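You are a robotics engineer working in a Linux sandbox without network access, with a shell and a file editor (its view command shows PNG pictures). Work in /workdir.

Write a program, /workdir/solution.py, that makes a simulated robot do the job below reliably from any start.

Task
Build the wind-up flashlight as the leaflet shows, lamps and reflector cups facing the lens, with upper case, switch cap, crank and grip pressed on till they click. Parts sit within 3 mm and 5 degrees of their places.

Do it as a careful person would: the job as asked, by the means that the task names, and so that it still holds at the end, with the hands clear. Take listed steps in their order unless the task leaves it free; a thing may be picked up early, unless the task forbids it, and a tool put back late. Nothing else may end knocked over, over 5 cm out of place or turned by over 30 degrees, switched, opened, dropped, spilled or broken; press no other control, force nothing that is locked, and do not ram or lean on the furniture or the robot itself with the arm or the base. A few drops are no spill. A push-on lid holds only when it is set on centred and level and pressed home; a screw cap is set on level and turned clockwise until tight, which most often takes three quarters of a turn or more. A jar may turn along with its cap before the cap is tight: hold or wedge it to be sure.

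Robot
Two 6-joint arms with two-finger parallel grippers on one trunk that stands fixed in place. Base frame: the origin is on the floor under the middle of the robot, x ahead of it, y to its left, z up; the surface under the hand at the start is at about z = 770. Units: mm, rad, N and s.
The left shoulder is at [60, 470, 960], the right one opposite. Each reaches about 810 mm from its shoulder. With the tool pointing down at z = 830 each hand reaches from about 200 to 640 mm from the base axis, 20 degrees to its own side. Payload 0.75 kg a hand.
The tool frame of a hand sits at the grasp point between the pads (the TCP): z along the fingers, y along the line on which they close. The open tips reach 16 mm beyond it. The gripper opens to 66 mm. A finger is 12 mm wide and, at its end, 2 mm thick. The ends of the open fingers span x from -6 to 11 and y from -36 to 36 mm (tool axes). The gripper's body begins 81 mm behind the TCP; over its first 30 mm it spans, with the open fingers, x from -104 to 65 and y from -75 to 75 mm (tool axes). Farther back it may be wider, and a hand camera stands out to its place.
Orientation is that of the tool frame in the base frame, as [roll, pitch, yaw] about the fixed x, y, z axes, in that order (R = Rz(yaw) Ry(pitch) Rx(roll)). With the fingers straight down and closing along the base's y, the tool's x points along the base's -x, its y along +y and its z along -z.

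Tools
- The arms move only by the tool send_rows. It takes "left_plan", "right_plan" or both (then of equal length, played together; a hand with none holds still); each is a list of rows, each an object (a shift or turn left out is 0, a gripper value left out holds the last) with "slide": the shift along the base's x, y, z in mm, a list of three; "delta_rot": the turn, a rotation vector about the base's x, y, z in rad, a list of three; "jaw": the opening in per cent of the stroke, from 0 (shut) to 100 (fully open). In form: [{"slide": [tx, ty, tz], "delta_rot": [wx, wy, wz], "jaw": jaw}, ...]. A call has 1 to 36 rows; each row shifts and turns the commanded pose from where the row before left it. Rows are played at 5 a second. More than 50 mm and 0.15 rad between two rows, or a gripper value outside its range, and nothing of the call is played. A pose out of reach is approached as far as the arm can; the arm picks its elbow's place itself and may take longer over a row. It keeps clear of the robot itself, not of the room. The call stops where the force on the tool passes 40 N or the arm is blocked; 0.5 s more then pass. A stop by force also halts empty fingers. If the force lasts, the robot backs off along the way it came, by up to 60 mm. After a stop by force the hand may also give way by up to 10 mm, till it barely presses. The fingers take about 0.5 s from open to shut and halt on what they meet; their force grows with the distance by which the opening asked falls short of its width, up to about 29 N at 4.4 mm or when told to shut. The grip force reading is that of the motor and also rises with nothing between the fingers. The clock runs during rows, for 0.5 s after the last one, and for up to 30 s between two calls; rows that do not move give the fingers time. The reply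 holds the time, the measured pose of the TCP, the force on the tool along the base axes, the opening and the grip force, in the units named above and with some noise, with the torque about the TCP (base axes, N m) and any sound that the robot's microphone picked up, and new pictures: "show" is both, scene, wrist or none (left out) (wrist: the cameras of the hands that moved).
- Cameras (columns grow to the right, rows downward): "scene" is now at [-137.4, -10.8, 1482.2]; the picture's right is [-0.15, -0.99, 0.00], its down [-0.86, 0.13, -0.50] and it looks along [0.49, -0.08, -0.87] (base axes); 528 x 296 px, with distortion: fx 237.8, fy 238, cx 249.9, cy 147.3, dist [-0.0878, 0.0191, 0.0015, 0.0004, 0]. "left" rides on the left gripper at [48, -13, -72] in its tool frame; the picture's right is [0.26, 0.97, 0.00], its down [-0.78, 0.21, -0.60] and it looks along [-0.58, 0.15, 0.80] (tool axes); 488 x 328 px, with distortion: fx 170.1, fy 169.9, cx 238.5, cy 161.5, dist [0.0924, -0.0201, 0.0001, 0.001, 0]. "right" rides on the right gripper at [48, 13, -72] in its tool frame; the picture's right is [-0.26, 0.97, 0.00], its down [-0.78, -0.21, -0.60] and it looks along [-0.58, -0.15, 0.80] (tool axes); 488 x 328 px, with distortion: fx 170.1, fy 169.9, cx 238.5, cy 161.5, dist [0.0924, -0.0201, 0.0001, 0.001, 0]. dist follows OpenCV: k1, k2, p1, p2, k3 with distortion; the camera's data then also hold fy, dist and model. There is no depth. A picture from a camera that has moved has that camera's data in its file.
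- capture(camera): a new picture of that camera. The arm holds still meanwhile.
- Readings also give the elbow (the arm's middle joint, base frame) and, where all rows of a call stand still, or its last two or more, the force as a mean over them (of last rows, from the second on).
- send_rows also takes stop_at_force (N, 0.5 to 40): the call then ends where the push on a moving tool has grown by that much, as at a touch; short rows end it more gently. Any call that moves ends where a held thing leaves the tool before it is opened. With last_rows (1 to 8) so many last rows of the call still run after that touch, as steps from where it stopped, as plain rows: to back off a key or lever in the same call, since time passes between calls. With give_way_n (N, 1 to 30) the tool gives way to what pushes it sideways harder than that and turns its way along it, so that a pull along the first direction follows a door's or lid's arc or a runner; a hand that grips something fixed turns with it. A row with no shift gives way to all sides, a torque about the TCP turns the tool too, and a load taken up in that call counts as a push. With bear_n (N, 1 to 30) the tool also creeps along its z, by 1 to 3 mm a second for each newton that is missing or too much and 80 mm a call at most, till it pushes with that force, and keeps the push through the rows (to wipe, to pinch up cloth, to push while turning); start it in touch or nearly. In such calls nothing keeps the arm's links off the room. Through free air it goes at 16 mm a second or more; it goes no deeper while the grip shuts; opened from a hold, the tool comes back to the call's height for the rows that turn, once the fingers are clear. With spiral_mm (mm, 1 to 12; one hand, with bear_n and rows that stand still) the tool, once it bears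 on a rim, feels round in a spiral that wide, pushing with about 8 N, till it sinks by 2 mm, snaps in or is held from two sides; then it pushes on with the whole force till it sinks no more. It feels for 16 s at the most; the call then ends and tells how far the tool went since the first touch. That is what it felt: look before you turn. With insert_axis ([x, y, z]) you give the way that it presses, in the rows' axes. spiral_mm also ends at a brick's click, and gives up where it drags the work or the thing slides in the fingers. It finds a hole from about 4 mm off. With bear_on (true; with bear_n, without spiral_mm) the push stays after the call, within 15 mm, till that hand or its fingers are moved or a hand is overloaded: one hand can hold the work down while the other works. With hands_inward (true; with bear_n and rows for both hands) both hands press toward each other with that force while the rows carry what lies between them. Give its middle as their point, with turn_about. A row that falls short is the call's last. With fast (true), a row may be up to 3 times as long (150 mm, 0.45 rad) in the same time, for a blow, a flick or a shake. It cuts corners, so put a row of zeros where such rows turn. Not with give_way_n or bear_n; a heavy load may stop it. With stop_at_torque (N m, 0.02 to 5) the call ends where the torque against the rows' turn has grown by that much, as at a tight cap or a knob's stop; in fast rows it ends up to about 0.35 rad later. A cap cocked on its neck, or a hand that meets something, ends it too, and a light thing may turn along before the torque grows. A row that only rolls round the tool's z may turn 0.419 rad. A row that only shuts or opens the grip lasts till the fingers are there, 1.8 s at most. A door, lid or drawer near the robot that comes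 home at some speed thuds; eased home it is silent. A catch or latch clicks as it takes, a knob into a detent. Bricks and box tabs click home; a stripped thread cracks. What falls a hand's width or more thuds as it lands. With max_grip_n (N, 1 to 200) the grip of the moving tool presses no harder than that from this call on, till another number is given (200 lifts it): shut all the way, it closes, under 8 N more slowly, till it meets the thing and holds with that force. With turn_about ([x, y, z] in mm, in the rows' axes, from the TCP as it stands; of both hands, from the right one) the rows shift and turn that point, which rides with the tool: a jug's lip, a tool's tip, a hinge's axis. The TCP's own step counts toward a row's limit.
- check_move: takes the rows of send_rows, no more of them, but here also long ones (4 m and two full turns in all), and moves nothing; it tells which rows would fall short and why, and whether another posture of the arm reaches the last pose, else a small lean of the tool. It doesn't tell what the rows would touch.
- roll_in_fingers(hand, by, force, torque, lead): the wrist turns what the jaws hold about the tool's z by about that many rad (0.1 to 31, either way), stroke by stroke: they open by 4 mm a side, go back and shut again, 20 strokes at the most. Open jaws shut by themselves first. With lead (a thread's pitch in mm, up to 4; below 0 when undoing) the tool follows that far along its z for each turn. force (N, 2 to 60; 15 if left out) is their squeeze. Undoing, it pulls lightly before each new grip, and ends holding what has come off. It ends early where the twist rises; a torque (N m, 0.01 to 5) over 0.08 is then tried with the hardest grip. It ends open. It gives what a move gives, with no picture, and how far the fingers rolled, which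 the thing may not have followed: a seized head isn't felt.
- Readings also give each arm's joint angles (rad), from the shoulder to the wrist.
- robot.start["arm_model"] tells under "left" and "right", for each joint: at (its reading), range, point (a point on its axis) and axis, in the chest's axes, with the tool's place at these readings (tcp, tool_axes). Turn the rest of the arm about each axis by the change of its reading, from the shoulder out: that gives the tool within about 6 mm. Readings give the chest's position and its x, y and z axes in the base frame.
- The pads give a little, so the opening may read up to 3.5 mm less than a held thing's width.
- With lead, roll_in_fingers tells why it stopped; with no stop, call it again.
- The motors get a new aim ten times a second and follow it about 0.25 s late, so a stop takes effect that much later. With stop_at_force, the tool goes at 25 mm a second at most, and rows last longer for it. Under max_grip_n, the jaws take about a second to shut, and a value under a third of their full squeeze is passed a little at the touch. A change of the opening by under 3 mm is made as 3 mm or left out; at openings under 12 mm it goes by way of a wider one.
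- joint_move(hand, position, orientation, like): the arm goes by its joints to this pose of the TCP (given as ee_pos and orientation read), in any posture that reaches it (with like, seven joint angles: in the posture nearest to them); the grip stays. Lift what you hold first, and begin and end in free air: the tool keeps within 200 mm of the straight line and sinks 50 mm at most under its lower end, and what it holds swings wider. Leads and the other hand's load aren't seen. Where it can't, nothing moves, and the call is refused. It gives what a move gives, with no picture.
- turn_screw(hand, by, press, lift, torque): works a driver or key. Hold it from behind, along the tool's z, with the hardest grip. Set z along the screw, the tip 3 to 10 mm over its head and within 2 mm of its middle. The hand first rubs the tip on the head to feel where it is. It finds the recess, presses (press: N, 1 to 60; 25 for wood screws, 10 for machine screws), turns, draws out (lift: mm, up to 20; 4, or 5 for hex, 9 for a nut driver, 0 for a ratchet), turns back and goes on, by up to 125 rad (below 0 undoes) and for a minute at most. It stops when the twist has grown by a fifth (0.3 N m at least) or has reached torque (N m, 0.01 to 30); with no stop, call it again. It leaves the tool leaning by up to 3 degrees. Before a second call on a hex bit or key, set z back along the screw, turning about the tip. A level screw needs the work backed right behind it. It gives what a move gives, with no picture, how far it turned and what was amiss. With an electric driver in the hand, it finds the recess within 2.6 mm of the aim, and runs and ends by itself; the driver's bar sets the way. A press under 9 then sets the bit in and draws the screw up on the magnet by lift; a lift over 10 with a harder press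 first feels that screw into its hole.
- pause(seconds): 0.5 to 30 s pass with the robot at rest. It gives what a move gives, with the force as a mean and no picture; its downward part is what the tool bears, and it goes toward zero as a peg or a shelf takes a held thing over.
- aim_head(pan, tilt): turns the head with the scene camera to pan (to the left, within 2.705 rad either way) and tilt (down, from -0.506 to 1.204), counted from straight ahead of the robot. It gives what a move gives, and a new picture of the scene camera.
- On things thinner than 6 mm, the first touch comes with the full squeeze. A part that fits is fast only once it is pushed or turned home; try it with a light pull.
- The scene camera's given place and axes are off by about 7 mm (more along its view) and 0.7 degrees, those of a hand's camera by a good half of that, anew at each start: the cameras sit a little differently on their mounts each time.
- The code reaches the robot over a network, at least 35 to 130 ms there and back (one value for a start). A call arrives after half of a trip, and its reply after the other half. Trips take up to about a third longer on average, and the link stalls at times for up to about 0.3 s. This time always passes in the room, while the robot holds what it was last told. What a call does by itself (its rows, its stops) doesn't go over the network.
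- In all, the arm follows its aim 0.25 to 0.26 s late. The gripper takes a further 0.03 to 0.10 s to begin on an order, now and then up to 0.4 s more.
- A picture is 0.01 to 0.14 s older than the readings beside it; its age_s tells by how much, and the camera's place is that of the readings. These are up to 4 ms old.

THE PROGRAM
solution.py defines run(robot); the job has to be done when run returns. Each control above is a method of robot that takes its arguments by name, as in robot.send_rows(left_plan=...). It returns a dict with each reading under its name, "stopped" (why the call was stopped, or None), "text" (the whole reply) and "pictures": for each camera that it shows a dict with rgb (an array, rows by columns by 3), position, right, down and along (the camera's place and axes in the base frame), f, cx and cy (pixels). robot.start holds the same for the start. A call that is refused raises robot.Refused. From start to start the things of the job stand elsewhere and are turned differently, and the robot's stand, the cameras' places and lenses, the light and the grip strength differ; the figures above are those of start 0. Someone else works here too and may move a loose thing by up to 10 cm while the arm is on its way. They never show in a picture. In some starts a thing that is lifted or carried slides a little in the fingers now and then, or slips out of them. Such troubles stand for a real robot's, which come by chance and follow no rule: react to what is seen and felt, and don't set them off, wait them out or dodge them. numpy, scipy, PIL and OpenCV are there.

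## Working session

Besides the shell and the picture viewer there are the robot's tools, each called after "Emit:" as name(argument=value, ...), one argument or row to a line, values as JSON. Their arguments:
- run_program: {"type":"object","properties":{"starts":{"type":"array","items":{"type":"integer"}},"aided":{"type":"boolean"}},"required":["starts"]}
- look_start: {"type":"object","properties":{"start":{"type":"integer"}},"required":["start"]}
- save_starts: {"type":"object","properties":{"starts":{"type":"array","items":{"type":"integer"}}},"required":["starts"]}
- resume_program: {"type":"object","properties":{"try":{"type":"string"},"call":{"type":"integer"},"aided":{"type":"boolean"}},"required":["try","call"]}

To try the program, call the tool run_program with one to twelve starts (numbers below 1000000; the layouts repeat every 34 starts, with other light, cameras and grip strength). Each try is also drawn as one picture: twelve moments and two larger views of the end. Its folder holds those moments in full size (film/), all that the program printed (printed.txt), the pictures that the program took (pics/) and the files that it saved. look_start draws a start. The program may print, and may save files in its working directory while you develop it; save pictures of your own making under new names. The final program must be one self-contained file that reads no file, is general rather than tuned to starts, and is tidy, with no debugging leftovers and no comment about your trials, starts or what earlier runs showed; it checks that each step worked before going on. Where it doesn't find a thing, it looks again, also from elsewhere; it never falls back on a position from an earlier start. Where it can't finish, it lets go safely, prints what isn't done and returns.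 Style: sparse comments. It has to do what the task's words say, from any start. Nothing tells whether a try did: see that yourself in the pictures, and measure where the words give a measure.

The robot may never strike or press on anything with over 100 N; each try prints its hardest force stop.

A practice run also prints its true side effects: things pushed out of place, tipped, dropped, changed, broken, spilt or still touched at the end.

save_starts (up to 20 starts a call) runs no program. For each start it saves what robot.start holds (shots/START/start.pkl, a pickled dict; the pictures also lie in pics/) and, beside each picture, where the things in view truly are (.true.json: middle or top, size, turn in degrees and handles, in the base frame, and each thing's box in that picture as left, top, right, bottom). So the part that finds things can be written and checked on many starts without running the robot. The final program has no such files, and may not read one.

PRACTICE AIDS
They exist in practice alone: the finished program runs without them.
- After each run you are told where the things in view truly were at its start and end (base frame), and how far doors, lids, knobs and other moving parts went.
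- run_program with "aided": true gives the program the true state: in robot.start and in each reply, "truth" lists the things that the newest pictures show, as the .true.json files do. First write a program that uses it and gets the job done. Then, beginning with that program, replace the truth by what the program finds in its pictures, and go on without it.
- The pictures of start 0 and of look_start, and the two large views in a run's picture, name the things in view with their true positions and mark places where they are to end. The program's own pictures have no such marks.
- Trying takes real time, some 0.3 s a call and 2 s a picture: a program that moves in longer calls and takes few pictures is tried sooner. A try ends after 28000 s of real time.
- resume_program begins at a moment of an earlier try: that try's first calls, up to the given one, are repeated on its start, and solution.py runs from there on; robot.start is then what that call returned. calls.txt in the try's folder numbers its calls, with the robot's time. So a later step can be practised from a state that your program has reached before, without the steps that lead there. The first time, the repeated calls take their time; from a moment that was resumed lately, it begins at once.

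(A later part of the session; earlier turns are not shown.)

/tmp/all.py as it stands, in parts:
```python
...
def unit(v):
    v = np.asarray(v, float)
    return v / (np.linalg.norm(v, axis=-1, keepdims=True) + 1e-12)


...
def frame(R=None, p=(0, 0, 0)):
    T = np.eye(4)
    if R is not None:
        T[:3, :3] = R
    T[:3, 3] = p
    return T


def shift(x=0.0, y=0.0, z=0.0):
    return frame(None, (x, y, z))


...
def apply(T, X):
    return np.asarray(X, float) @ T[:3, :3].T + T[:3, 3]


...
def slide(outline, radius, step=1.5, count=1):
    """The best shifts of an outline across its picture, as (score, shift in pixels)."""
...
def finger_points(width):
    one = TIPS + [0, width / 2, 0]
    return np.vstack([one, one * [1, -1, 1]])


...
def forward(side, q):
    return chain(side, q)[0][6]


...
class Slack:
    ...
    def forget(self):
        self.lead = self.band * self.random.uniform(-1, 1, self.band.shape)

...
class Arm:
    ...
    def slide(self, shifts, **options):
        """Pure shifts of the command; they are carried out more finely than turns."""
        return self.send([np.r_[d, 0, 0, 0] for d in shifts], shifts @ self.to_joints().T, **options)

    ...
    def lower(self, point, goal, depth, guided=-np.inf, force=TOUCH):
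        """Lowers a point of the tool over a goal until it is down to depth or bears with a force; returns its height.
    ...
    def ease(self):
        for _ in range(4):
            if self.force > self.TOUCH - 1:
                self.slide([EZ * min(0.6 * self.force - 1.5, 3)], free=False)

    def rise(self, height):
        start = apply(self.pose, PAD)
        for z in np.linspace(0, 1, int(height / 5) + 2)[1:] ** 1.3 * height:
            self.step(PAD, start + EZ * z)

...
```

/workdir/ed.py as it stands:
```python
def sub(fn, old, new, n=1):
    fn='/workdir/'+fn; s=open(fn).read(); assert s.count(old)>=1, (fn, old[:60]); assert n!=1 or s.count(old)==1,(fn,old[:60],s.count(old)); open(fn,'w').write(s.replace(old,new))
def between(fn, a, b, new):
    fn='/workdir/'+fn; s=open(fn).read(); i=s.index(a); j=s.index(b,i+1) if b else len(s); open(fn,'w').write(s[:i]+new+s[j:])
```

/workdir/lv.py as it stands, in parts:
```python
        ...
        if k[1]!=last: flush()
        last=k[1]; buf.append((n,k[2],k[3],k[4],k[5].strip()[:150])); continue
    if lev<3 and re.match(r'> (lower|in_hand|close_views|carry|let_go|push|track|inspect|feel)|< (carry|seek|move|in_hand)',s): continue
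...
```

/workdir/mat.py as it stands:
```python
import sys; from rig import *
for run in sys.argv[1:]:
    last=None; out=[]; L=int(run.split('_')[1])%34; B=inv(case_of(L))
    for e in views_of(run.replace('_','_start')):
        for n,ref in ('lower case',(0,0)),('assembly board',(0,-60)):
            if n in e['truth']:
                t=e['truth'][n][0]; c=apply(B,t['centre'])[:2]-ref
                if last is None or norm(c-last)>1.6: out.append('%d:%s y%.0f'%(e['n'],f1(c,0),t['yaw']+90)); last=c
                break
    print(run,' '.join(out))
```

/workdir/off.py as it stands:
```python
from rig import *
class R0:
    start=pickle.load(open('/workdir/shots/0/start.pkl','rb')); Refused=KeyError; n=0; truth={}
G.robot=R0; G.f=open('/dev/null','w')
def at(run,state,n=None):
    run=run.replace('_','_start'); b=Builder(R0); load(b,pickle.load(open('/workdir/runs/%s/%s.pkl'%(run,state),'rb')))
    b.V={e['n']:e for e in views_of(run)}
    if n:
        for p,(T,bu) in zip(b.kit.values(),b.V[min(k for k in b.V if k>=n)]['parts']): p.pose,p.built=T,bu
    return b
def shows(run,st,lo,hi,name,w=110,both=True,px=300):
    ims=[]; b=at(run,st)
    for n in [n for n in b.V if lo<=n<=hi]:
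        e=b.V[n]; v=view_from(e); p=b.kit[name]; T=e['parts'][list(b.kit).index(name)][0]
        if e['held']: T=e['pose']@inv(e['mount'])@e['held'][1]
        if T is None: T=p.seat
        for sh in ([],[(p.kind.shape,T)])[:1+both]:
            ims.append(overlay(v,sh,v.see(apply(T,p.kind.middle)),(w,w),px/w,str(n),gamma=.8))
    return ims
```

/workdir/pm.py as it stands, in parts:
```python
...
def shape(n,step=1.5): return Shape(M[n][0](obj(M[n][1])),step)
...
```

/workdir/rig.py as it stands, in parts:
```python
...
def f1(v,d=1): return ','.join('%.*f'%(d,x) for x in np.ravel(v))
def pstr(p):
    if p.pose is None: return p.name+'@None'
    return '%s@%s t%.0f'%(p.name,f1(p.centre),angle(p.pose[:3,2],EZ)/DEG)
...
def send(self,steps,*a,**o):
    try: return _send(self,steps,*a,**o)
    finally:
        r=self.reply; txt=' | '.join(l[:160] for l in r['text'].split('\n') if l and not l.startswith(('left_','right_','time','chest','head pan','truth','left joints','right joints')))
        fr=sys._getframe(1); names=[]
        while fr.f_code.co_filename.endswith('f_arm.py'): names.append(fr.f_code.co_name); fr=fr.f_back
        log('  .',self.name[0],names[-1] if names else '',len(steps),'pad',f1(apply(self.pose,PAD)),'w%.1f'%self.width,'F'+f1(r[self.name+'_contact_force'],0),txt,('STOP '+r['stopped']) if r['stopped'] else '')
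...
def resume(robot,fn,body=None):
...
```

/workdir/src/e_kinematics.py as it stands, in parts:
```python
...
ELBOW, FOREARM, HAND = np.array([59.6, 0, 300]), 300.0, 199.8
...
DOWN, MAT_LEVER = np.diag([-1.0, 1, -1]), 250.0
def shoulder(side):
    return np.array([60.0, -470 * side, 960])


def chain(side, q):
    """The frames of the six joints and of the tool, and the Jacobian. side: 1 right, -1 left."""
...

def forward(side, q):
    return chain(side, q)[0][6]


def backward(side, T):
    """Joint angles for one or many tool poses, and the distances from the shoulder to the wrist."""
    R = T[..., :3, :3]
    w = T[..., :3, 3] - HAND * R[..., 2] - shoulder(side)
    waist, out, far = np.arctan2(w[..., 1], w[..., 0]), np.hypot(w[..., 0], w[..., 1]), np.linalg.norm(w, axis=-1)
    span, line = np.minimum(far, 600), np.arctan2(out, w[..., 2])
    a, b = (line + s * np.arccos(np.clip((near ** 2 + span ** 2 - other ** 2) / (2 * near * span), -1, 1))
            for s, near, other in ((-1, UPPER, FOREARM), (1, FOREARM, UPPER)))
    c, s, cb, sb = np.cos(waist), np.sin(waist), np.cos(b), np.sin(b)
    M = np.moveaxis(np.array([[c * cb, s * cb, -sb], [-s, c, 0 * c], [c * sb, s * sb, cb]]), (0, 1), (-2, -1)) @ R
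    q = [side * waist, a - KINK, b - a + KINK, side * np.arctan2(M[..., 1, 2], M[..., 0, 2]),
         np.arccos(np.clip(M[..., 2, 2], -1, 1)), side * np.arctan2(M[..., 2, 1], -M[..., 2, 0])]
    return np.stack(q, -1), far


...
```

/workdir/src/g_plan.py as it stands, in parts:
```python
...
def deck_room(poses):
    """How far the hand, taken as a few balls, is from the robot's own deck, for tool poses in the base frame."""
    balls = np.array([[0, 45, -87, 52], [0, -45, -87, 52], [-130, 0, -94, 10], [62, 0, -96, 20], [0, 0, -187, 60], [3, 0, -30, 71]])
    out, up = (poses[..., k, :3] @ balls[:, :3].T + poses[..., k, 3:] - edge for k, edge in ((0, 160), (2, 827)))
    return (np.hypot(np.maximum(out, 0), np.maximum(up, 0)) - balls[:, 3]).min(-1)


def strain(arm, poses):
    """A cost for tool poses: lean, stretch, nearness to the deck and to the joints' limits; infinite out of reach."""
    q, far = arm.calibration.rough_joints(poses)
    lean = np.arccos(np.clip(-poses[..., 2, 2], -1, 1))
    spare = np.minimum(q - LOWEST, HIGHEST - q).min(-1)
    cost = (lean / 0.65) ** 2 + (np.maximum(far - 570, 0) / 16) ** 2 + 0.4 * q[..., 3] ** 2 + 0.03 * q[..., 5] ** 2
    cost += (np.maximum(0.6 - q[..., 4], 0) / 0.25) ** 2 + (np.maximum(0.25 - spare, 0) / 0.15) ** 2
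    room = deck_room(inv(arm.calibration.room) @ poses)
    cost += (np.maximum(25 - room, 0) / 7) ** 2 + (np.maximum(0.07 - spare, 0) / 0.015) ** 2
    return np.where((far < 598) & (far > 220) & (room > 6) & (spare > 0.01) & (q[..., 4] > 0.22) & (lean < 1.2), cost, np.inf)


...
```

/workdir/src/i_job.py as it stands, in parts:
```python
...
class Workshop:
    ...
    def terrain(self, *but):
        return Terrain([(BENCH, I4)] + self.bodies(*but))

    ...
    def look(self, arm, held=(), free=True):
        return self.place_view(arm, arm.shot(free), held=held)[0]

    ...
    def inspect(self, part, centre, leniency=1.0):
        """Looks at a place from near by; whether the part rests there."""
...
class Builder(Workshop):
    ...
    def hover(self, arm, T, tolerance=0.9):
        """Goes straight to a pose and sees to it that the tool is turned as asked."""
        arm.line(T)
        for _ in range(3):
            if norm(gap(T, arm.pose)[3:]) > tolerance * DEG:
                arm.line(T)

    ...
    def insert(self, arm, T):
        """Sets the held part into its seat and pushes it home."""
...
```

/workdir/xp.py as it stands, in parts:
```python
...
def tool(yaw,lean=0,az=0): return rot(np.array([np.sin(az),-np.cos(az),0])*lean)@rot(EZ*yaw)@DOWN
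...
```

```bash
cd /workdir; for r in "34 545 663" "49 615 707" "66 615 755"; do set -- $r; echo == $1; python lv.py 035_$1 $2 $3 1 | grep -v "grasp upper\|locate\|right_way\|~ track\|r rise\|grip \|ease" | cut -c1-190; done
```

```text
== 34
545 < track True first cell@34.4,14.7,13.6 t0 TRUE 35.0,15.0,14.0 t0 mis 0.4,-0.5,0.2
545 < track True second cell@34.6,-15.6,13.5 t1 TRUE 35.0,-16.0,14.0 t0 mis 0.1,-0.6,0.6
545 < track True drive gear@18.9,-0.2,39.0 t0 TRUE 19.0,0.0,39.0 t0 mis 0.2,-0.1,0.4
545 < track True lamp board@51.2,-0.8,19.6 t1 TRUE 51.0,0.0,19.0 t0 mis 0.5,0.5,0.7
545 < track True reflector@61.5,-0.6,20.3 t0 TRUE 61.0,-2.0,19.0 t0 mis 0.3,1.3,0.3
545 < track True lens@71.7,0.4,19.7 t1 TRUE 72.0,-2.0,19.0 t0 mis 0.7,0.7,0.6
545 SAVED s9 545
545 ==== BUILD upper case robot time 1078 real 1249 cpu 137 MB 348
552 ~ inspect upper case sup 0.44/0.18 n1160 at 0.1,-110.2,13.7 t0.4  TRUE -0.0,-110.0,13.0 t0
552 < inspect True upper case@0.1,-110.2,13.7 t0 TRUE -0.0,-110.0,13.0 t0
552 > grasp left upper case@0.1,-110.2,13.7 t0 T(0.4,0.0,24.0 l0) .
560 l lower -0.5,-110.7,21.0 z 21.0|1 19.3|2 17.2|1 14.8|2 12.7|3 10.7|2 9.6|2 > 0.2,-110.7 w61.8
570 > engage left T(0.6,-0.3,20.1 l0)
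572 ~ in_hand upper case sup 0.24/0.18 n340 at -1.5,0.4,69.4 t0.7  TRUE -1.0,1.0,68.0 t1
572 ~ in_hand upper case sup 0.27/0.18 n339 at -1.5,0.4,69.2 t0.7  TRUE -1.0,1.0,68.0 t1
574 ~ in_hand upper case sup 0.28/0.18 n341 at 1.5,-0.7,59.4 t0.2  TRUE 2.0,0.0,58.0 t1
574 ~ in_hand upper case sup 0.29/0.18 n341 at 1.6,-0.7,59.3 t0.4  TRUE 2.0,0.0,58.0 t1
580 l lower 1.0,-0.4,45.2 z 45.2|1 45.0|2 42.2|5 38.8|3 38.2|5 38.2|9 38.2|10 > 1.0,0.9 w55.0
587 l push 1.1,1.0,38.3 z 38.3|6 38.1|13 38.0|12 37.9|18 37.9|23 37.8|28 37.8|29 37.8|29 37.8|31 37.9|16 37.9|9 38.0|4 > 0.7,0.5 w55.0
598 < push False
610 < track True upper case@1.5,2.4,41.8 t9 TRUE 2.0,2.0,41.0 t10 mis 3.0,9.0,9.2
610 > press upper case@1.5,2.4,41.8 t9
610 < press False
610 > grasp left upper case@1.5,2.4,41.8 t9 T(-1.3,0.0,23.9 l8) .
617 l lower 2.6,1.7,49.1 z 49.1|3 45.5|1 43.4|-0 40.9|-0 40.1|1 36.6|1 > 0.8,1.3 w62.1
631 > engage left T(0.7,-0.6,20.0 l0)
633 ~ in_hand upper case sup 0.29/0.18 n320 at 1.1,-2.9,67.9 t0.4  TRUE 2.0,-2.0,67.0 t0
633 ~ in_hand upper case sup 0.31/0.18 n321 at 0.8,-2.9,68.0 t0.3  TRUE 2.0,-2.0,67.0 t0
635 ~ in_hand upper case sup 0.31/0.18 n320 at 0.3,1.0,60.1 t0.4  TRUE 1.0,1.0,59.0 t1
635 ~ in_hand upper case sup 0.32/0.18 n318 at 0.2,1.0,60.2 t0.5  TRUE 1.0,1.0,59.0 t1
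637 l lower 1.5,-0.9,42.4 z 42.4|1 40.9|1 37.8|0 36.2|1 33.3|2 31.0|2 30.8|3 30.6|7 > 0.8,-0.8 w55.0
645 l push 1.0,-0.7,30.4 z 30.4|8 30.1|10 29.8|16 29.0|18 29.0|12 29.0|6 > 1.0,-0.6 w55.0 heard: snap
650 < push True
663 ~ refit_host upper case sup 0.22/0.18 n1168 at 0.3,-0.4,33.1 t0.1  TRUE 1.0,0.0,33.0 t0
663 < track True upper case@0.3,-0.4,33.6 t0 TRUE 1.0,0.0,33.0 t0 mis 0.0,0.5,0.0
663 ==== DONE upper case@0.3,-0.4,33.6 t0 TRUE 1.0,0.0,33.0 t0 mis 0.0,0.5,0.0
663 SAVED s10 663
663 ==== BUILD switch cap robot time 1277 real 1495 cpu 156 MB 348
== 49
620 ~ inspect upper case sup 0.34/0.18 n1228 at -59.8,-130.3,13.2 t0.4  TRUE -60.0,-130.0,13.0 t0
620 < inspect True upper case@-59.8,-130.2,13.3 t0 TRUE -60.0,-130.0,13.0 t0
620 > grasp left upper case@-59.8,-130.2,13.3 t0 T(-2.9,0.0,23.7 l15) .
628 l lower -58.4,-131.5,19.2 z 19.2|2 17.1|1 13.5|2 11.4|2 10.5|2 9.4|2 > -59.3,-129.9 w61.6
639 > engage left T(0.7,-0.2,20.1 l0)
641 ~ in_hand upper case sup 0.42/0.18 n300 at -0.8,-0.0,70.0 t0.2  TRUE -1.0,1.0,69.0 t0
641 ~ in_hand upper case sup 0.43/0.18 n300 at -1.1,0.0,70.2 t0.4  TRUE -1.0,1.0,69.0 t0
643 ~ in_hand upper case sup 0.41/0.18 n300 at 1.0,-1.3,56.2 t0.2  TRUE 1.0,0.0,56.0 t0
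643 ~ in_hand upper case sup 0.42/0.18 n301 at 0.9,-1.4,56.3 t0.2  TRUE 1.0,0.0,56.0 t0
650 l lower 2.0,-0.2,43.1 z 43.1|3 42.5|4 42.2|4 38.8|5 37.6|4 37.7|8 37.6|9 > 1.8,0.3 w55.0
657 l push 1.6,0.1,37.8 z 37.8|5 37.3|10 36.9|18 37.4|16 37.0|22 35.7|30 35.8|26 34.0|27 33.2|34 33.0|19 33.2|11 34.0|3 > -0.8,1.3 w55.0
668 < push False
679 < track True upper case@0.3,0.4,34.8 t0 TRUE -1.0,1.0,34.0 t0 mis 0.6,2.0,1.4
679 > press upper case@0.3,0.4,34.8 t0
687 l lower -0.1,0.2,42.8 z 42.8|0 41.8|3 41.2|8 > 0.3,0.6 w0.0
690 l push 0.7,0.7,41.1 z 41.1|7 40.9|15 41.0|13 40.7|16 39.8|22 40.3|12 40.2|5 > 1.3,0.4 w0.0 heard: snap
696 < push True
701 < press True
707 ~ refit_host upper case sup 0.18/0.18 n1334 at 0.8,0.6,33.1 t0.2  TRUE 1.0,1.0,33.0 t0
707 < track True upper case@1.3,0.6,33.6 t0 TRUE 1.0,1.0,33.0 t0 mis 0.7,2.6,2.3
707 ==== DONE upper case@1.3,0.6,33.6 t0 TRUE 1.0,1.0,33.0 t0 mis 0.7,2.6,2.3
707 SAVED s10 707
707 ==== BUILD switch cap robot time 1380 real 1549 cpu 158 MB 343
== 66
615 ~ inspect upper case sup 0.44/0.18 n1280 at 34.0,-116.2,13.6 t0.2  TRUE 34.0,-116.0,13.0 t0
615 < inspect True upper case@34.0,-116.2,13.6 t0 TRUE 34.0,-116.0,13.0 t0
615 > grasp right upper case@34.0,-116.2,13.6 t0 T(-0.4,0.0,24.0 l0) .
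622 r lower 33.3,-115.7,19.0 z 19.0|1 18.2|0 16.9|1 15.1|1 12.1|1 10.5|2 8.9|2 > 33.9,-116.4 w61.9
632 > put_down right T(-2.0,-107.0,0.0 l0)
634 ~ in_hand upper case sup 0.49/0.18 n312 at -2.2,-107.7,35.0 t0.5  TRUE -2.0,-107.0,35.0 t1
634 ~ in_hand upper case sup 0.51/0.18 n316 at -2.2,-107.7,35.1 t0.8  TRUE -2.0,-107.0,35.0 t1
636 ~ in_hand upper case sup 0.49/0.18 n314 at -1.2,-107.6,19.0 t0.5  TRUE -1.0,-107.0,19.0 t1
636 ~ in_hand upper case sup 0.51/0.18 n313 at -1.4,-107.5,18.7 t0.9  TRUE -1.0,-107.0,19.0 t1
637 r lower -1.3,-106.9,13.9 z 13.9|1 11.8|2 9.2|1 8.9|2 8.7|4 8.6|4 8.7|7 > -2.8,-106.5 w55.2
656 ~ inspect upper case sup 0.47/0.18 n1204 at -2.5,-106.1,13.6 t0.1  TRUE -2.0,-106.0,13.0 t0
656 < inspect True upper case@-2.5,-106.1,13.5 t0 TRUE -2.0,-106.0,13.0 t0
656 > grasp right upper case@-2.5,-106.1,13.5 t0 T(24.6,0.0,23.2 l23) .
665 r lower 13.7,-115.5,19.3 z 19.3|2 17.7|0 16.3|0 14.2|0 11.4|1 10.4|0 7.4|-0 > 15.9,-117.1 w61.9
677 > engage right T(0.2,-0.6,20.2 l0)
679 ~ in_hand upper case sup 0.37/0.18 n368 at 3.2,0.8,70.7 t0.4  TRUE 3.0,1.0,70.0 t1
679 ~ in_hand upper case sup 0.38/0.18 n368 at 3.1,0.8,70.6 t0.6  TRUE 3.0,1.0,70.0 t1
681 ~ in_hand upper case sup 0.39/0.18 n365 at -3.1,-1.4,59.4 t0.5  TRUE -3.0,-1.0,59.0 t0
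681 ~ in_hand upper case sup 0.40/0.18 n368 at -3.1,-1.4,59.4 t0.6  TRUE -3.0,-1.0,59.0 t0
688 r lower 18.6,0.3,44.9 z 44.9|0 44.4|4 40.9|4 38.9|5 39.0|4 39.2|7 > 18.2,-0.4 w55.2
694 r feel_round 15.3,1.4,38.1 z 38.1|7 > 15.3,1.4 w55.2 the right tool went since the first touch: [2.1, 2.9, -1.1]
695 r lower 15.1,1.0,38.3 z 38.3|3 38.3|8 38.3|7 38.4|6 38.4|7 38.4|7 38.3|6 38.4|8 38.4|7 38.4|8 > 14.4,1.5 w55.2
705 r push 14.3,1.8,38.2 z 38.2|12 38.1|10 38.3|14 38.3|18 37.3|23 37.4|-1 > 17.3,1.4 w55.2 stops so far: 1, the hardest at 40 N | stopped in row 5 (right hand): the force on the tool passed
710 < push False
716 r travel 4.0,-21.7,68.5 z 68.5|-1 > 4.0,-21.7 w66.1 stops so far: 1, the hardest at 40 N
717 r shot 4.8,-21.6,68.8 z 68.8|-2 > 4.8,-21.6 w66.1 stops so far: 1, the hardest at 40 N
718 r travel 30.3,56.0,89.5 z 89.5|-1 > 30.3,56.0 w66.1 stops so far: 1, the hardest at 40 N
719 r shot 30.3,56.0,89.6 z 89.6|-0 > 30.3,56.0 w66.1 stops so far: 1, the hardest at 40 N
721 r travel -48.2,-21.0,52.0 z 52.0|2 > -48.2,-21.0 w66.1 stops so far: 1, the hardest at 40 N
722 r shot -48.1,-21.1,51.7 z 51.7|1 > -48.1,-21.1 w66.1 stops so far: 1, the hardest at 40 N
722 < track True upper case@0.0,0.8,34.7 t0 TRUE -1.0,1.0,34.0 t0 mis 0.4,1.9,0.8
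722 > press upper case@0.0,0.8,34.7 t0
724 r travel 0.5,0.1,64.8 z 64.8|2 > 0.5,0.1 w0.0 stops so far: 1, the hardest at 40 N
725 r shot 0.6,0.1,64.5 z 64.5|2 > 0.6,0.1 w0.0 stops so far: 1, the hardest at 40 N
726 r line -0.1,2.0,53.8 z 53.8|1 > -0.1,2.0 w0.0 stops so far: 1, the hardest at 40 N
727 r shot -0.2,2.0,53.7 z 53.7|1 > -0.2,2.0 w0.0 stops so far: 1, the hardest at 40 N
728 r settle 1.7,0.3,43.4 z 43.4|1 43.5|0 45.2|0 45.3|-0 45.3|0 45.3|-0 > -0.4,1.2 w0.0 stops so far: 1, the hardest at 40 N stops so far: 1, the hardest at 40 N stops so far: 1, the hardest
734 r lower 0.3,0.4,42.3 z 42.3|-0 41.9|1 41.1|8 > -0.4,0.9 w0.0 stops so far: 1, the hardest at 40 N stops so far: 1, the hardest at 40 N stops so far: 1, the hardest at 40 N
737 r push -0.6,0.9,41.1 z 41.1|7 40.9|10 40.9|15 40.7|18 39.9|19 39.7|15 40.0|8 40.1|4 > -0.3,0.4 w0.0 stops so far: 1, the hardest at 40 N stops so far: 1, the hardest at 40 N stops so far
744 < push True
748 < press True
749 r travel 4.6,-18.8,73.1 z 73.1|0 > 4.6,-18.8 w66.1 stops so far: 1, the hardest at 40 N
750 r shot 4.6,-18.7,73.2 z 73.2|0 > 4.6,-18.7 w66.1 stops so far: 1, the hardest at 40 N
751 r travel 30.1,57.1,90.0 z 90.0|2 > 30.1,57.1 w66.1 stops so far: 1, the hardest at 40 N
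752 r shot 29.6,57.8,90.2 z 90.2|1 > 29.6,57.8 w66.1 stops so far: 1, the hardest at 40 N
754 r travel -42.4,-20.9,59.8 z 59.8|2 > -42.4,-20.9 w66.1 stops so far: 1, the hardest at 40 N
755 r shot -42.5,-20.9,59.8 z 59.8|1 > -42.5,-20.9 w66.1 stops so far: 1, the hardest at 40 N
755 ~ refit_host upper case sup 0.26/0.18 n1156 at -0.1,0.4,33.1 t0.0  TRUE 0.0,1.0,33.0 t0
755 < track True upper case@-0.1,0.3,33.6 t0 TRUE 0.0,1.0,33.0 t0 mis 0.3,2.5,1.3
755 ==== DONE upper case@-0.1,0.3,33.6 t0 TRUE 0.0,1.0,33.0 t0 mis 0.3,2.5,1.3
755 SAVED s10 755
755 ==== BUILD switch cap robot time 1488 real 1760 cpu 151 MB 342
```

```bash
cd /workdir; python - <<'E'
from ed import *
sub('rig.py',"'left joints','right joints')","'left joints','right joints','stops so far')")
sub('lv.py',"k[5].strip()[:150]","re.sub(r'stops so far.*? N( \\| )?','',k[5]).strip()[:150]")
E
python lv.py 035_49 1048 1160 2 | grep -v "travel\|shot\|place_view\|locate\|right_way\|seek" | cut -c1-230 | head -60
```

```text
1048 ~ refit_host upper case sup 0.24/0.18 n915 at -0.7,-0.5,33.1 t0.1
1048 ~ track crank sup 0.34/0.24 n581 at 42.8,-3.8,53.5 t1.9  TRUE 43.0,-4.0,54.0 t5
1048 ~ track crank sup 0.35/0.24 n589 at 42.7,-4.0,53.5 t5.2  TRUE 43.0,-4.0,54.0 t5
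1048 < track True crank@42.8,-3.8,53.5 t2 TRUE 43.0,-4.0,54.0 t5 mis 3.0,-0.8,3.8
1048 ==== DONE crank@42.8,-3.8,53.5 t2 TRUE 43.0,-4.0,54.0 t5 mis 3.0,-0.8,3.8
1048 SAVED s12 1048
1048 ==== BUILD grip robot time 2312 real 2454 cpu 278 MB 373
1056 ~ inspect grip sup 0.18/0.18 n196 at 269.0,-167.3,7.8 t87.1  TRUE 268.0,-167.0,7.0 t90
1063 < inspect True grip@268.2,-167.8,7.7 t87 TRUE 268.0,-167.0,7.0 t90
1063 > move grip@268.2,-167.8,7.7 t87 -
1063 > grasp right grip@268.2,-167.8,7.7 t87 T(-8.9,0.0,19.0 l45) 14.60
1065 ~ grasp grip sup 0.24/0.18 n50 at 268.5,-167.8,7.7 t86.7  TRUE 268.0,-167.0,7.0 t90
1066 r line 268.1,-166.2,40.6|-1,-2,2 w21.1 right hand out of reach, approached as far as the arm can: row 1 (row 1: the arm would meet the robot's body; short by 9.0 mm and 0.0 rad)
1067 ~ grasp grip sup 0.25/0.18 n50 at 268.5,-167.8,7.7 t86.7  TRUE 268.0,-167.0,7.0 t90
1068 r settle 268.1,-166.2,40.5|-0,-0,2 268.1,-166.2,40.5|-0,-1,2 268.1,-166.2,40.4|0,-0,2 268.0,-166.3,40.4|-1,-1,2 w21.1 right hand out of reach, approached as far as the arm can: row 1 (row 1: the arm would meet the robot's bod
1071 ! grasp Trouble('the hand does not get there')
1071 ! move Trouble('the hand does not get there')
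1071 PRINT grip: the hand does not get there
1078 ~ inspect grip sup 0.22/0.18 n191 at 268.4,-167.8,7.8 t87.0  TRUE 268.0,-167.0,7.0 t90
1085 < inspect True grip@268.3,-167.9,7.8 t88 TRUE 268.0,-167.0,7.0 t90
1085 > move grip@268.3,-167.9,7.8 t88 -
1085 > grasp right grip@268.3,-167.9,7.8 t88 T(-10.0,0.0,20.3 l53) 14.60
1087 ~ grasp grip sup 0.20/0.18 n59 at 268.3,-167.8,7.8 t88.3  TRUE 268.0,-167.0,7.0 t90
1088 r line 268.2,-169.2,26.6|0,0,2 w20.3
1089 ~ grasp grip sup 0.26/0.18 n69 at 268.3,-167.9,7.8 t88.3  TRUE 268.0,-167.0,7.0 t90
1090 r settle 268.3,-169.5,26.2|1,0,2 268.3,-169.6,26.1|-1,-0,2 268.3,-169.7,26.2|0,0,2 268.4,-169.8,26.0|0,1,2 w20.3 right hand out of reach, approached as far as the arm can: row 1 (row 1: the arm would meet the robot's body; sh
1093 ! grasp Trouble('the hand does not get there')
1093 ! move Trouble('the hand does not get there')
1093 PRINT grip: the hand does not get there
1100 ~ inspect grip sup 0.23/0.18 n193 at 268.4,-167.9,7.8 t88.5  TRUE 268.0,-167.0,7.0 t90
1107 < inspect True grip@268.1,-167.5,8.0 t91 TRUE 268.0,-167.0,7.0 t90
1107 > move grip@268.1,-167.5,8.0 t91 -
1107 > grasp right grip@268.1,-167.5,8.0 t91 T(10.0,0.0,20.3 l53) 14.60
1109 ~ grasp grip sup 0.29/0.18 n61 at 268.5,-167.7,8.0 t90.5  TRUE 268.0,-167.0,7.0 t90
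1110 r line 268.5,-169.6,32.4|1,1,2 w20.3 right hand out of reach, approached as far as the arm can: row 2 (row 2: the arm would meet the robot's body; short by 7.0 mm and 0.0 rad)
1111 ~ grasp grip sup 0.26/0.18 n66 at 268.4,-167.7,8.0 t90.5  TRUE 268.0,-167.0,7.0 t90
1112 r settle 268.6,-169.8,32.1|-0,-0,2 268.6,-169.8,32.0|0,0,2 268.7,-169.9,32.0|0,0,1 268.7,-169.9,31.8|-1,-0,2 w20.3 right hand out of reach, approached as far as the arm can: row 1 (row 1: the arm would meet the robot's body; 
1115 ! grasp Trouble('the hand does not get there')
1115 ! move Trouble('the hand does not get there')
1115 PRINT grip: the hand does not get there
1122 ~ inspect grip sup 0.24/0.18 n192 at 268.4,-168.0,7.7 t90.3  TRUE 268.0,-167.0,7.0 t90
1129 < inspect True grip@268.2,-167.8,7.8 t89 TRUE 268.0,-167.0,7.0 t90
1129 > move grip@268.2,-167.8,7.8 t89 -
1129 > grasp right grip@268.2,-167.8,7.8 t89 T(-10.0,0.0,17.8 l53) 14.60
1131 ~ grasp grip sup 0.26/0.18 n50 at 268.2,-167.7,7.8 t89.2  TRUE 268.0,-167.0,7.0 t90
1132 r line 268.4,-167.0,25.9|-0,-0,2 w21.1
1133 ~ grasp grip sup 0.30/0.18 n69 at 268.3,-167.7,7.8 t89.2  TRUE 268.0,-167.0,7.0 t90
1134 r settle 268.5,-167.2,25.3|-1,0,2 268.6,-167.2,25.2|-1,-0,1 268.6,-167.2,25.2|-0,0,2 268.7,-167.3,25.1|-1,-0,2 w21.1 right hand out of reach, approached as far as the arm can: row 1 (row 1: the arm would meet the robot's body
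1138 r lower 268.7,-167.3,25.0|0,-1,2 268.8,-167.3,24.9|-1,0,2 268.8,-167.4,24.8|-1,-0,2 269.0,-167.3,24.7|-1,-1,2 269.0,-167.3,24.6|-0,-0,2 269.0,-167.3,24.6|-1,0,0 269.1,-167.4,24.5|-1,0,2 269.1,-167.4,24.5|0,0,2 269.2,-167.4,24
1159 < lower 18.22 F1
1159 ! grasp Trouble('the fingers are blocked')
1159 ! move Trouble('the fingers are blocked')
1159 PRINT grip: the fingers are blocked
```

```bash
cd /workdir; grep -h "robot's body" runs/03[2-5]*/log.txt | wc -l; grep -c "robot's body" runs/03[2-5]*/log.txt | grep -v ":0"; grep -ho "out of reach.*" runs/03[2-5]*/log.txt | sed 's/[0-9.]\+/N/g' | cut -c1-150 | sort | uniq -c | sort -rn | head; python - <<'E'
from off import *
np.set_printoptions(precision=1,suppress=True,linewidth=200)
b=at('035_49','s12'); a=b.arms[1]
print(a.calibration.error[:6]*1e3,a.calibration.error[18:])
for n in (1067,1089,1111,1133):
    q=b.V[n]['shot'][1]; T=forward(1,q); Tt=inv(a.calibration.room)@a.calibration.tool(q)
    print(n,'q',q*57.3,'tcp',T[:3,3],'x',T[:3,0]*10,'z',T[:3,2]*10,'room read %.1f true %.1f'%(deck_room(T),deck_room(Tt)),'wrist',T[:3,3]-HAND*T[:3,2])
E
grep -n "deck" t*.py xp.py | head
```

```text
53
runs/035_start49/log.txt:53
     53 out of reach, approached as far as the arm can: row N (row N: the arm would meet the robot's body; short by N mm and N rad) 
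[-20.1  -5.6   4.   62.1  20.6 -64.3] [17.5 -6.8  0.5]
1067 q [ 62.2  16.9 131.3 -84.8  33.  -45.8] tcp [ 334.3 -182.9  827. ] x [7.4 0.2 6.7] z [ 6.7  1.  -7.4] room read 5.2 true 27.4 wrist [ 201.1 -202.8  974.6]
1089 q [ 61.5  19.2 127.2 -70.5  33.4 -62.5] tcp [ 333.7 -183.1  814.4] x [7.9 0.8 6. ] z [ 6.   0.2 -8. ] room read 3.8 true 24.6 wrist [ 213.2 -187.9  973.7]
1111 q [ 62.6  18.8 127.9 -73.4  35.2 -59.1] tcp [ 332.8 -182.9  819.8] x [7.7 0.8 6.3] z [ 6.3  0.2 -7.7] room read 3.2 true 23.9 wrist [ 206.2 -187.5  974.3]
1133 q [ 60.9  19.1 128.3 -74.4  31.7 -58.6] tcp [ 335.2 -183.6  813.2] x [7.9 0.7 6.1] z [ 6.1  0.5 -7.9] room read 5.4 true 26.8 wrist [ 213.8 -193.8  971.5]
```

```bash
cd /workdir; python lv.py 035_49 766 1048 0 | grep -v "^[0-9]* < \(track\|inspect False\)" | cut -c1-150 | head -50; python lv.py 035_49 397 470 0 | cut -c1-150 | head -20
```

```text
766 ==== DONE switch cap@51.5,-1.0,44.5 t1 TRUE 51.0,-1.0,45.0 t0 mis 1.0,0.2,0.0
766 SAVED s11 766
766 ==== BUILD crank robot time 1488 real 1689 cpu 163 MB 343
773 < inspect True crank@250.1,-23.5,8.5 t89 TRUE 250.0,-23.0,7.0 t90
773 > grasp right crank@250.1,-23.5,8.5 t89 T(-52.5,10.7,30.1 l46) 4.00
796 > put_down right T(53.0,-136.8,1.4 l9)
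819 > survey
858 > take_stock .
858 < take_stock -
886 > survey
924 > take_stock .
924 < take_stock -
952 > survey
992 > take_stock .
992 < take_stock -
999 < inspect True crank@52.7,-109.9,9.4 t8 TRUE 52.0,-109.0,9.0 t9
999 > grasp left crank@52.7,-109.9,9.4 t8 T(4.6,0.0,21.2 l23) 17.60
1017 > engage left T(17.2,-1.1,42.1 l0)
1033 l push heard: snap
1036 < push True
1048 ==== DONE crank@42.8,-3.8,53.5 t2 TRUE 43.0,-4.0,54.0 t5 mis 3.0,-0.8,3.8
1048 SAVED s12 1048
1048 ==== BUILD grip robot time 2312 real 2454 cpu 278 MB 373
405 < track True lamp board@64.7,-1.6,17.9 t36 TRUE 64.0,-1.0,17.0 t37 mis 13.9,-1.1,36.5
405 > grasp left lamp board@64.7,-1.6,17.9 t36 T(-11.5,0.0,34.1 l60) 48.00
415 ! grasp Trouble('the hand does not get there')
415 ! move Trouble('the hand does not get there')
415 PRINT lamp board: the hand does not get there
422 < track True lamp board@64.0,-1.5,17.1 t37 TRUE 64.0,-1.0,17.0 t37 mis 14.2,-2.0,36.5
422 > grasp left lamp board@64.0,-1.5,17.1 t37 T(-11.5,0.0,34.1 l60) 48.00
434 ! grasp Trouble('the hand does not get there')
434 ! move Trouble('the hand does not get there')
434 PRINT lamp board: the hand does not get there
441 < track True lamp board@64.2,-1.5,17.3 t37 TRUE 64.0,-1.0,17.0 t37 mis 14.6,-1.7,36.6
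441 > grasp left lamp board@64.2,-1.5,17.3 t37 T(-11.5,0.0,34.1 l60) 48.00
462 > engage left T(49.5,-0.4,12.7 l0)
```

```bash
cd /workdir; python lv.py 035_41 130 290 1 | grep -v "locate\|seek" | cut -c1-210 | head -48; python mat.py 035_41
```

```text
134 ~ track first cell sup 0.19/0.15 n111 at 33.6,15.1,13.7 t0.4  TRUE 33.0,15.0,14.0 t0
134 ~ track first cell sup 0.20/0.15 n111 at 33.2,15.2,13.4 t0.8  TRUE 33.0,15.0,14.0 t0
134 < track True first cell@33.6,15.1,13.7 t0 TRUE 33.0,15.0,14.0 t0 mis 0.3,-0.4,0.4
134 ==== DONE first cell@33.6,15.1,13.7 t0 TRUE 33.0,15.0,14.0 t0 mis 0.3,-0.4,0.4
134 SAVED s2 134
134 ==== BUILD second cell robot time 303 real 426 cpu 65 MB 341
141 ~ inspect first cell sup 0.28/0.15 n122 at 7.0,61.2,1.0 t0.6  TRUE 7.0,61.0,1.0 t0
141 < inspect True second cell@6.9,61.2,1.3 t0 TRUE 7.0,61.0,1.0 t0
141 > grasp left second cell@6.9,61.2,1.3 t0 T(-9.5,0.0,28.9 l45) .
144 ~ grasp first cell sup 0.27/0.15 n45 at 7.0,61.1,1.3 t0.2  TRUE 7.0,61.0,1.0 t0
146 ~ grasp first cell sup 0.19/0.15 n52 at 7.0,61.0,1.3 t0.3  TRUE 7.0,61.0,1.0 t0
149 l lower 8.5,62.5,12.9 z 12.9|1 12.8|3 12.8|3 12.7|4 12.6|4 12.6|3 12.6|1 12.8|3 12.8|2 12.9|4 12.9|7 > 7.3,64.2 w21.3
159 ! grasp Trouble('the fingers are blocked')
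159 ! move Trouble('the fingers are blocked')
159 PRINT second cell: the fingers are blocked
166 ~ inspect first cell sup 0.30/0.15 n156 at 6.9,61.8,1.0 t1.0  TRUE 7.0,61.0,1.0 t0
166 < inspect True second cell@6.9,61.8,1.0 t1 TRUE 7.0,61.0,1.0 t0
166 > grasp left second cell@6.9,61.8,1.0 t1 T(9.5,0.0,28.9 l45) .
169 ~ grasp first cell sup 0.26/0.15 n45 at 7.0,61.7,1.0 t1.1  TRUE 7.0,61.0,1.0 t0
171 ~ grasp first cell sup 0.25/0.15 n52 at 7.0,61.6,1.0 t1.1  TRUE 7.0,61.0,1.0 t0
176 l lower 7.4,63.7,12.4 z 12.4|1 12.2|1 12.6|0 12.2|3 12.3|5 12.4|3 12.5|2 12.6|4 12.7|5 12.7|7 > 7.3,64.3 w20.9
185 ! grasp Trouble('the fingers are blocked')
185 ! move Trouble('the fingers are blocked')
185 PRINT second cell: the fingers are blocked
192 ~ inspect first cell sup 0.32/0.15 n136 at 6.8,62.3,1.0 t1.1  TRUE 7.0,61.0,1.0 t0
192 < inspect True second cell@6.7,62.3,1.5 t1 TRUE 7.0,61.0,1.0 t0
192 > grasp left second cell@6.7,62.2,1.5 t1 T(-9.5,0.0,28.9 l45) .
195 ~ grasp first cell sup 0.29/0.15 n45 at 6.9,62.0,1.5 t1.2  TRUE 7.0,61.0,1.0 t0
197 ~ grasp first cell sup 0.23/0.15 n52 at 6.9,61.9,1.5 t1.3  TRUE 7.0,61.0,1.0 t0
202 l lower 10.2,62.5,15.4 z 15.4|0 13.6|-0 13.0|0 12.6|4 12.5|2 12.7|4 12.7|5 12.7|6 > 8.7,63.7 w21.1
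209 ! grasp Trouble('the fingers are blocked')
209 ! move Trouble('the fingers are blocked')
209 PRINT second cell: the fingers are blocked
216 ~ inspect first cell sup 0.28/0.15 n148 at 6.8,62.6,1.2 t1.5  TRUE 7.0,61.0,1.0 t0
216 < inspect True second cell@6.8,62.6,1.2 t2 TRUE 7.0,61.0,1.0 t0
216 > grasp left second cell@6.8,62.7,1.2 t2 T(9.5,0.0,28.9 l45) .
219 ~ grasp first cell sup 0.26/0.15 n47 at 7.0,62.4,1.2 t1.5  TRUE 7.0,61.0,1.0 t0
221 ~ grasp first cell sup 0.26/0.15 n51 at 7.0,62.3,1.2 t1.5  TRUE 7.0,61.0,1.0 t0
226 l lower 8.5,64.3,13.8 z 13.8|1 12.9|4 12.7|4 12.5|2 12.6|3 12.6|4 12.8|5 13.0|6 > 7.6,65.3 w21.3
233 ! grasp Trouble('the fingers are blocked')
233 ! move Trouble('the fingers are blocked')
233 PRINT second cell: the fingers are blocked
236 LOOSEN 7
240 ~ inspect first cell sup 0.03/0.15 n128 at 7.2,62.4,1.2 t1.5  TRUE 7.0,61.0,1.0 t0
240 < inspect True second cell@26.4,66.8,1.5 t0 TRUE 7.0,61.0,1.0 t0
240 > grasp right second cell@26.4,66.9,1.5 t0 T(9.5,0.0,28.9 l45) .
244 LOOSEN 7
244 ~ grasp first cell sup 0.05/0.15 n25 at 26.4,66.8,1.5 t0.1  TRUE 7.0,61.0,1.0 t0
035_41 22:0,0 y0 212:-1,-2 y0 236:-22,-5 y0
```

```bash
cd /workdir; python - <<'E'
from off import *
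np.set_printoptions(precision=1,suppress=True,linewidth=200)
b=at('035_41','s2',146); ter=b.terrain(b.kit['second cell'])
print([pstr(p) for p in b.parts if p.pose is not None])
for n,pad in (146,(7.3,64.2,12.7)),(171,(7.3,64.3,12.6)),(197,(8.7,63.7,12.7)):
    e=b.V[n]; T=e['tool'].copy(); T[:3,3]+=pad-apply(T,PAD)
    print(n,T[:3,:3].T.ravel()*10, e['shot'][1]*57.3)
    for nm,P in ('f',finger_points(21)),('b',BODY):
        X=apply(T,P); c=X[:,2]-ter.at(X)[:,1]; k=c.argmin(); print('  ',nm,c[k],P[k],X[k])
ims=[cv2.resize(cv2.imdecode(b.V[n]['png'],1),None,fx=1.3,fy=1.3)[...,::-1] for n in (139,141,146,171) if n in b.V]
cv2.imwrite('v/a.png',np.vstack([np.hstack(ims[:2]),np.hstack(ims[2:4])]))
E
python lv.py 035_41 232 238 2 | cut -c1-150
```

```text
['dynamo@-53.1,-0.1,15.3 t0', 'first cell@33.6,15.1,13.7 t0', 'second cell@7.0,61.1,1.3 t0', 'small gear@-188.2,-33.9,9.2 t0', 'middle gear@-109.1,-107.5,7.0 t0', 'drive gear@-262.8,-68.4,13.1 t0', 'lamp board@135.1,0.0,15.5 t0', 'reflector@270.5,74.1,-1.9 t89', 'lens@195.0,0.0,15.5 t0', 'upper case@0.2,-110.4,13.0 t1', 'switch cap@105.2,-1.0,4.1 t0', 'crank@107.5,-135.0,7.5 t89', 'grip@46.4,-162.9,7.6 t87']
146 [ 5.4  4.6  7.1  6.5 -7.6  0.1  5.4  4.6 -7.1] [ 35.5  64.2  43.2  20.5  30.5 153.4]
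   f 10.74165258539849 [-5.5 12.6 12.9] [10.6 50.5 10.7]
   b 26.15282144195147 [-104.  -24. -108.] [-131.4  -22.1   26.2]
171 [ 5.2  4.6  7.2  6.5 -7.6  0.1  5.5  4.6 -7. ] [ 35.4  63.9  44.2  22.3  29.3 152.1]
   f 10.673796449793265 [-5.5 13.5 12.9] [11.3 49.9 10.7]
   b 23.49195147396323 [-104.  -24. -108.] [-131.2  -22.7   23.5]
197 [ 5.6  4.1  7.2  5.9 -8.1  0.   5.8  4.2 -7. ] [ 34.2  64.9  41.8  27.5  32.7 143.5]
   f 8.96492675799712 [-20.7  15.  -28.7] [-20.4  24.1  28.7]
   b 23.824080030878417 [-104.  -24. -108.] [-136.2  -12.    23.8]
232 l lower 7.5,65.1,12.8|9,-4,5 7.6,65.3,13.0|7,-3,6 w21.3
233 < lower 4.32 F6
233 ! grasp Trouble('the fingers are blocked')
233 ! move Trouble('the fingers are blocked')
233 PRINT second cell: the fingers are blocked
233 > seek second cell@7.0,62.3,1.2 t2
235 l travel -13.8,28.8,42.6|2,-2,-1 w65.9
236 l shot -13.8,28.8,42.7|2,-1,-1 w65.9
236 ~ place_view score 0.09 0.6,-1.0,-0.2,-0.1,-0.0,-0.1
236 ~ place_view score 0.29 -17.5,-4.6,-0.2,-0.0,0.0,0.6
236 LOOSEN 7
237 l travel 11.5,50.7,57.5|9,-9,-3 w65.9
238 l shot 11.5,50.6,57.8|8,-6,-3 w65.9
238 ~ place_view score 0.35 -2.2,-0.3,-0.9,-0.1,0.2,0.0
```

View /workdir/v/a.png

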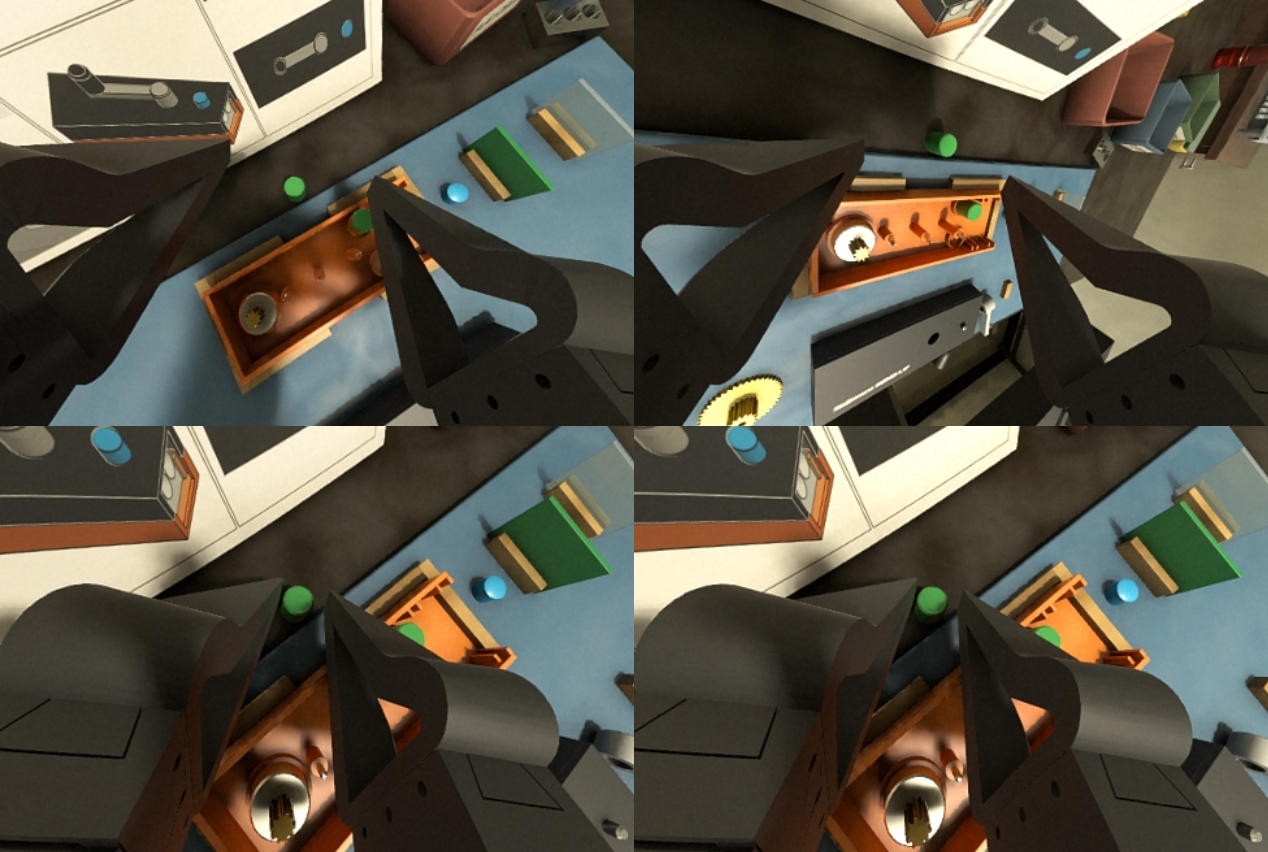

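```bash
cd /workdir; python - <<'E'
from ed import *
between('src/e_kinematics.py','def forward(side, q):','def backward','''def forward(side, q):
    """The tool's pose for one or many sets of joint angles."""
    a = np.reshape(q, (-1, 6)) * [side, 1, 1, side, 1, side]
    upper = Rotation.from_euler('ZY', a[:, :2])
    fore = upper * Rotation.from_euler('Y', a[:, 2:3])
    hand = fore * Rotation.from_euler('ZYZ', a[:, 3:])
    T = np.tile(np.eye(4), (len(a), 1, 1))
    T[:, :3, :3] = hand.as_matrix()
    T[:, :3, 3] = shoulder(side) + upper.apply(ELBOW) + fore.apply(EZ * FOREARM) + hand.apply(EZ * HAND)
    return T.reshape(np.shape(q)[:-1] + (4, 4))


''')
sub('src/g_plan.py',"room = deck_room(inv(arm.calibration.room) @ poses)","room = deck_room(forward(arm.side, q))")
sub('src/g_plan.py',"(np.maximum(far - 570, 0) / 16) ** 2 + 0.4 * q[..., 3] ** 2 + 0.03 * q[..., 5] ** 2\n","0.4 * q[..., 3] ** 2 + 0.03 * q[..., 5] ** 2\n    cost += (np.maximum(far - 530, 0) / 40) ** 2 + (np.maximum(far - 570, 0) / 9) ** 2\n")
sub('src/g_plan.py',"(room > 6)","(room > 8)")
E
python - <<'E'
from off import *
q=np.random.normal(size=(3,4,6)); print(np.abs(forward(-1,q)[1,2]-chain(-1,q[1,2])[0][6]).max(), forward(1,np.zeros((0,6))).shape)
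t=time.time(); forward(1,np.random.normal(size=(50000,6))); print(time.time()-t)
t=time.time(); [forward(1,q[0,0]) for _ in range(100)]; print(time.time()-t)
E
cat > solution.py <<'E'
import sys; sys.path.insert(0,'/workdir'); import rig
from rig import *
def body(b):
    r=b.arms[1]; r.slack.forget(); r.slide([EZ*20]*4); r.width=r.width; b.go(r,r.calibration.room@frame(DOWN,(300,-430,1000)),None,None)
    a=b.arms[0]; b.active=a; up=b.kit['upper case']; b.inspect(up,up.centre); print(pstr(up))
    out=[]
    def probe(T,tag,w):
        ter=b.terrain()
        if not np.isfinite(strain(a,T[None])[0]): print(tag,'unreachable'); return
        P=np.vstack([finger_points(w),BODY]); X=apply(T,P); c=X[:,2]-ter.at(X)[:,0]; T=shift(z=-c.min())@T
        try:
            b.go(a,shift(z=34)@T,w,ter); b.look(a); b.hover(a,shift(z=24)@T); b.look(a)
            g=apply(T,PAD); h=a.lower(PAD,g,-12,force=6.5)
            T1=a.pose; a.ease(); a.rise(25)
            X=apply(T1,P); c=X[:,2]-ter.at(X)[:,0]; k=c.argmin(); out.append((tag,T1,w))
            print(tag,'pad z %.1f'%apply(T1,PAD)[2],'model gap %.1f at'%c[k],f1(P[k],0),'row',f1(T1[2,:3],2))
        except Trouble as e: print(tag,e)
    def pose(pad,d,lean,sgn):
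        z=unit(d)*np.sin(lean*DEG)-EZ*np.cos(lean*DEG); y=unit(np.cross(EZ,d)); x=np.cross(y,z)
        if x[2]*sgn<0: x,y=-x,-y
        R=np.c_[x,y,z]; return frame(R,pad-R@PAD)
    for sgn in 1,-1:
        for lean in 45,55,65: probe(pose(np.array([-130,20,0.]),np.array([.7,.7,0]),lean,sgn),'flat %d %d'%(sgn,lean),21)
    n=up.pose[:3,1]*np.sign(up.pose[1,1]); n[2]=0
    for sgn in 1,-1:
        for lean,d in (35,10),(45,12),(45,25),(45,40): probe(pose(up.centre*[1,1,0]+n*(28+d),n,lean,sgn),'edge %d %d %d'%(sgn,lean,d),21)
    pickle.dump((out,up.pose),open('exp.pkl','wb'))
    b.active=None
def run(robot): rig.resume(robot,'/workdir/runs/035_start63/s8.pkl',body)
E
```

```text
1.4210854715202004e-13 (0, 4, 4)
0.20868825912475586
0.00507807731628418
```

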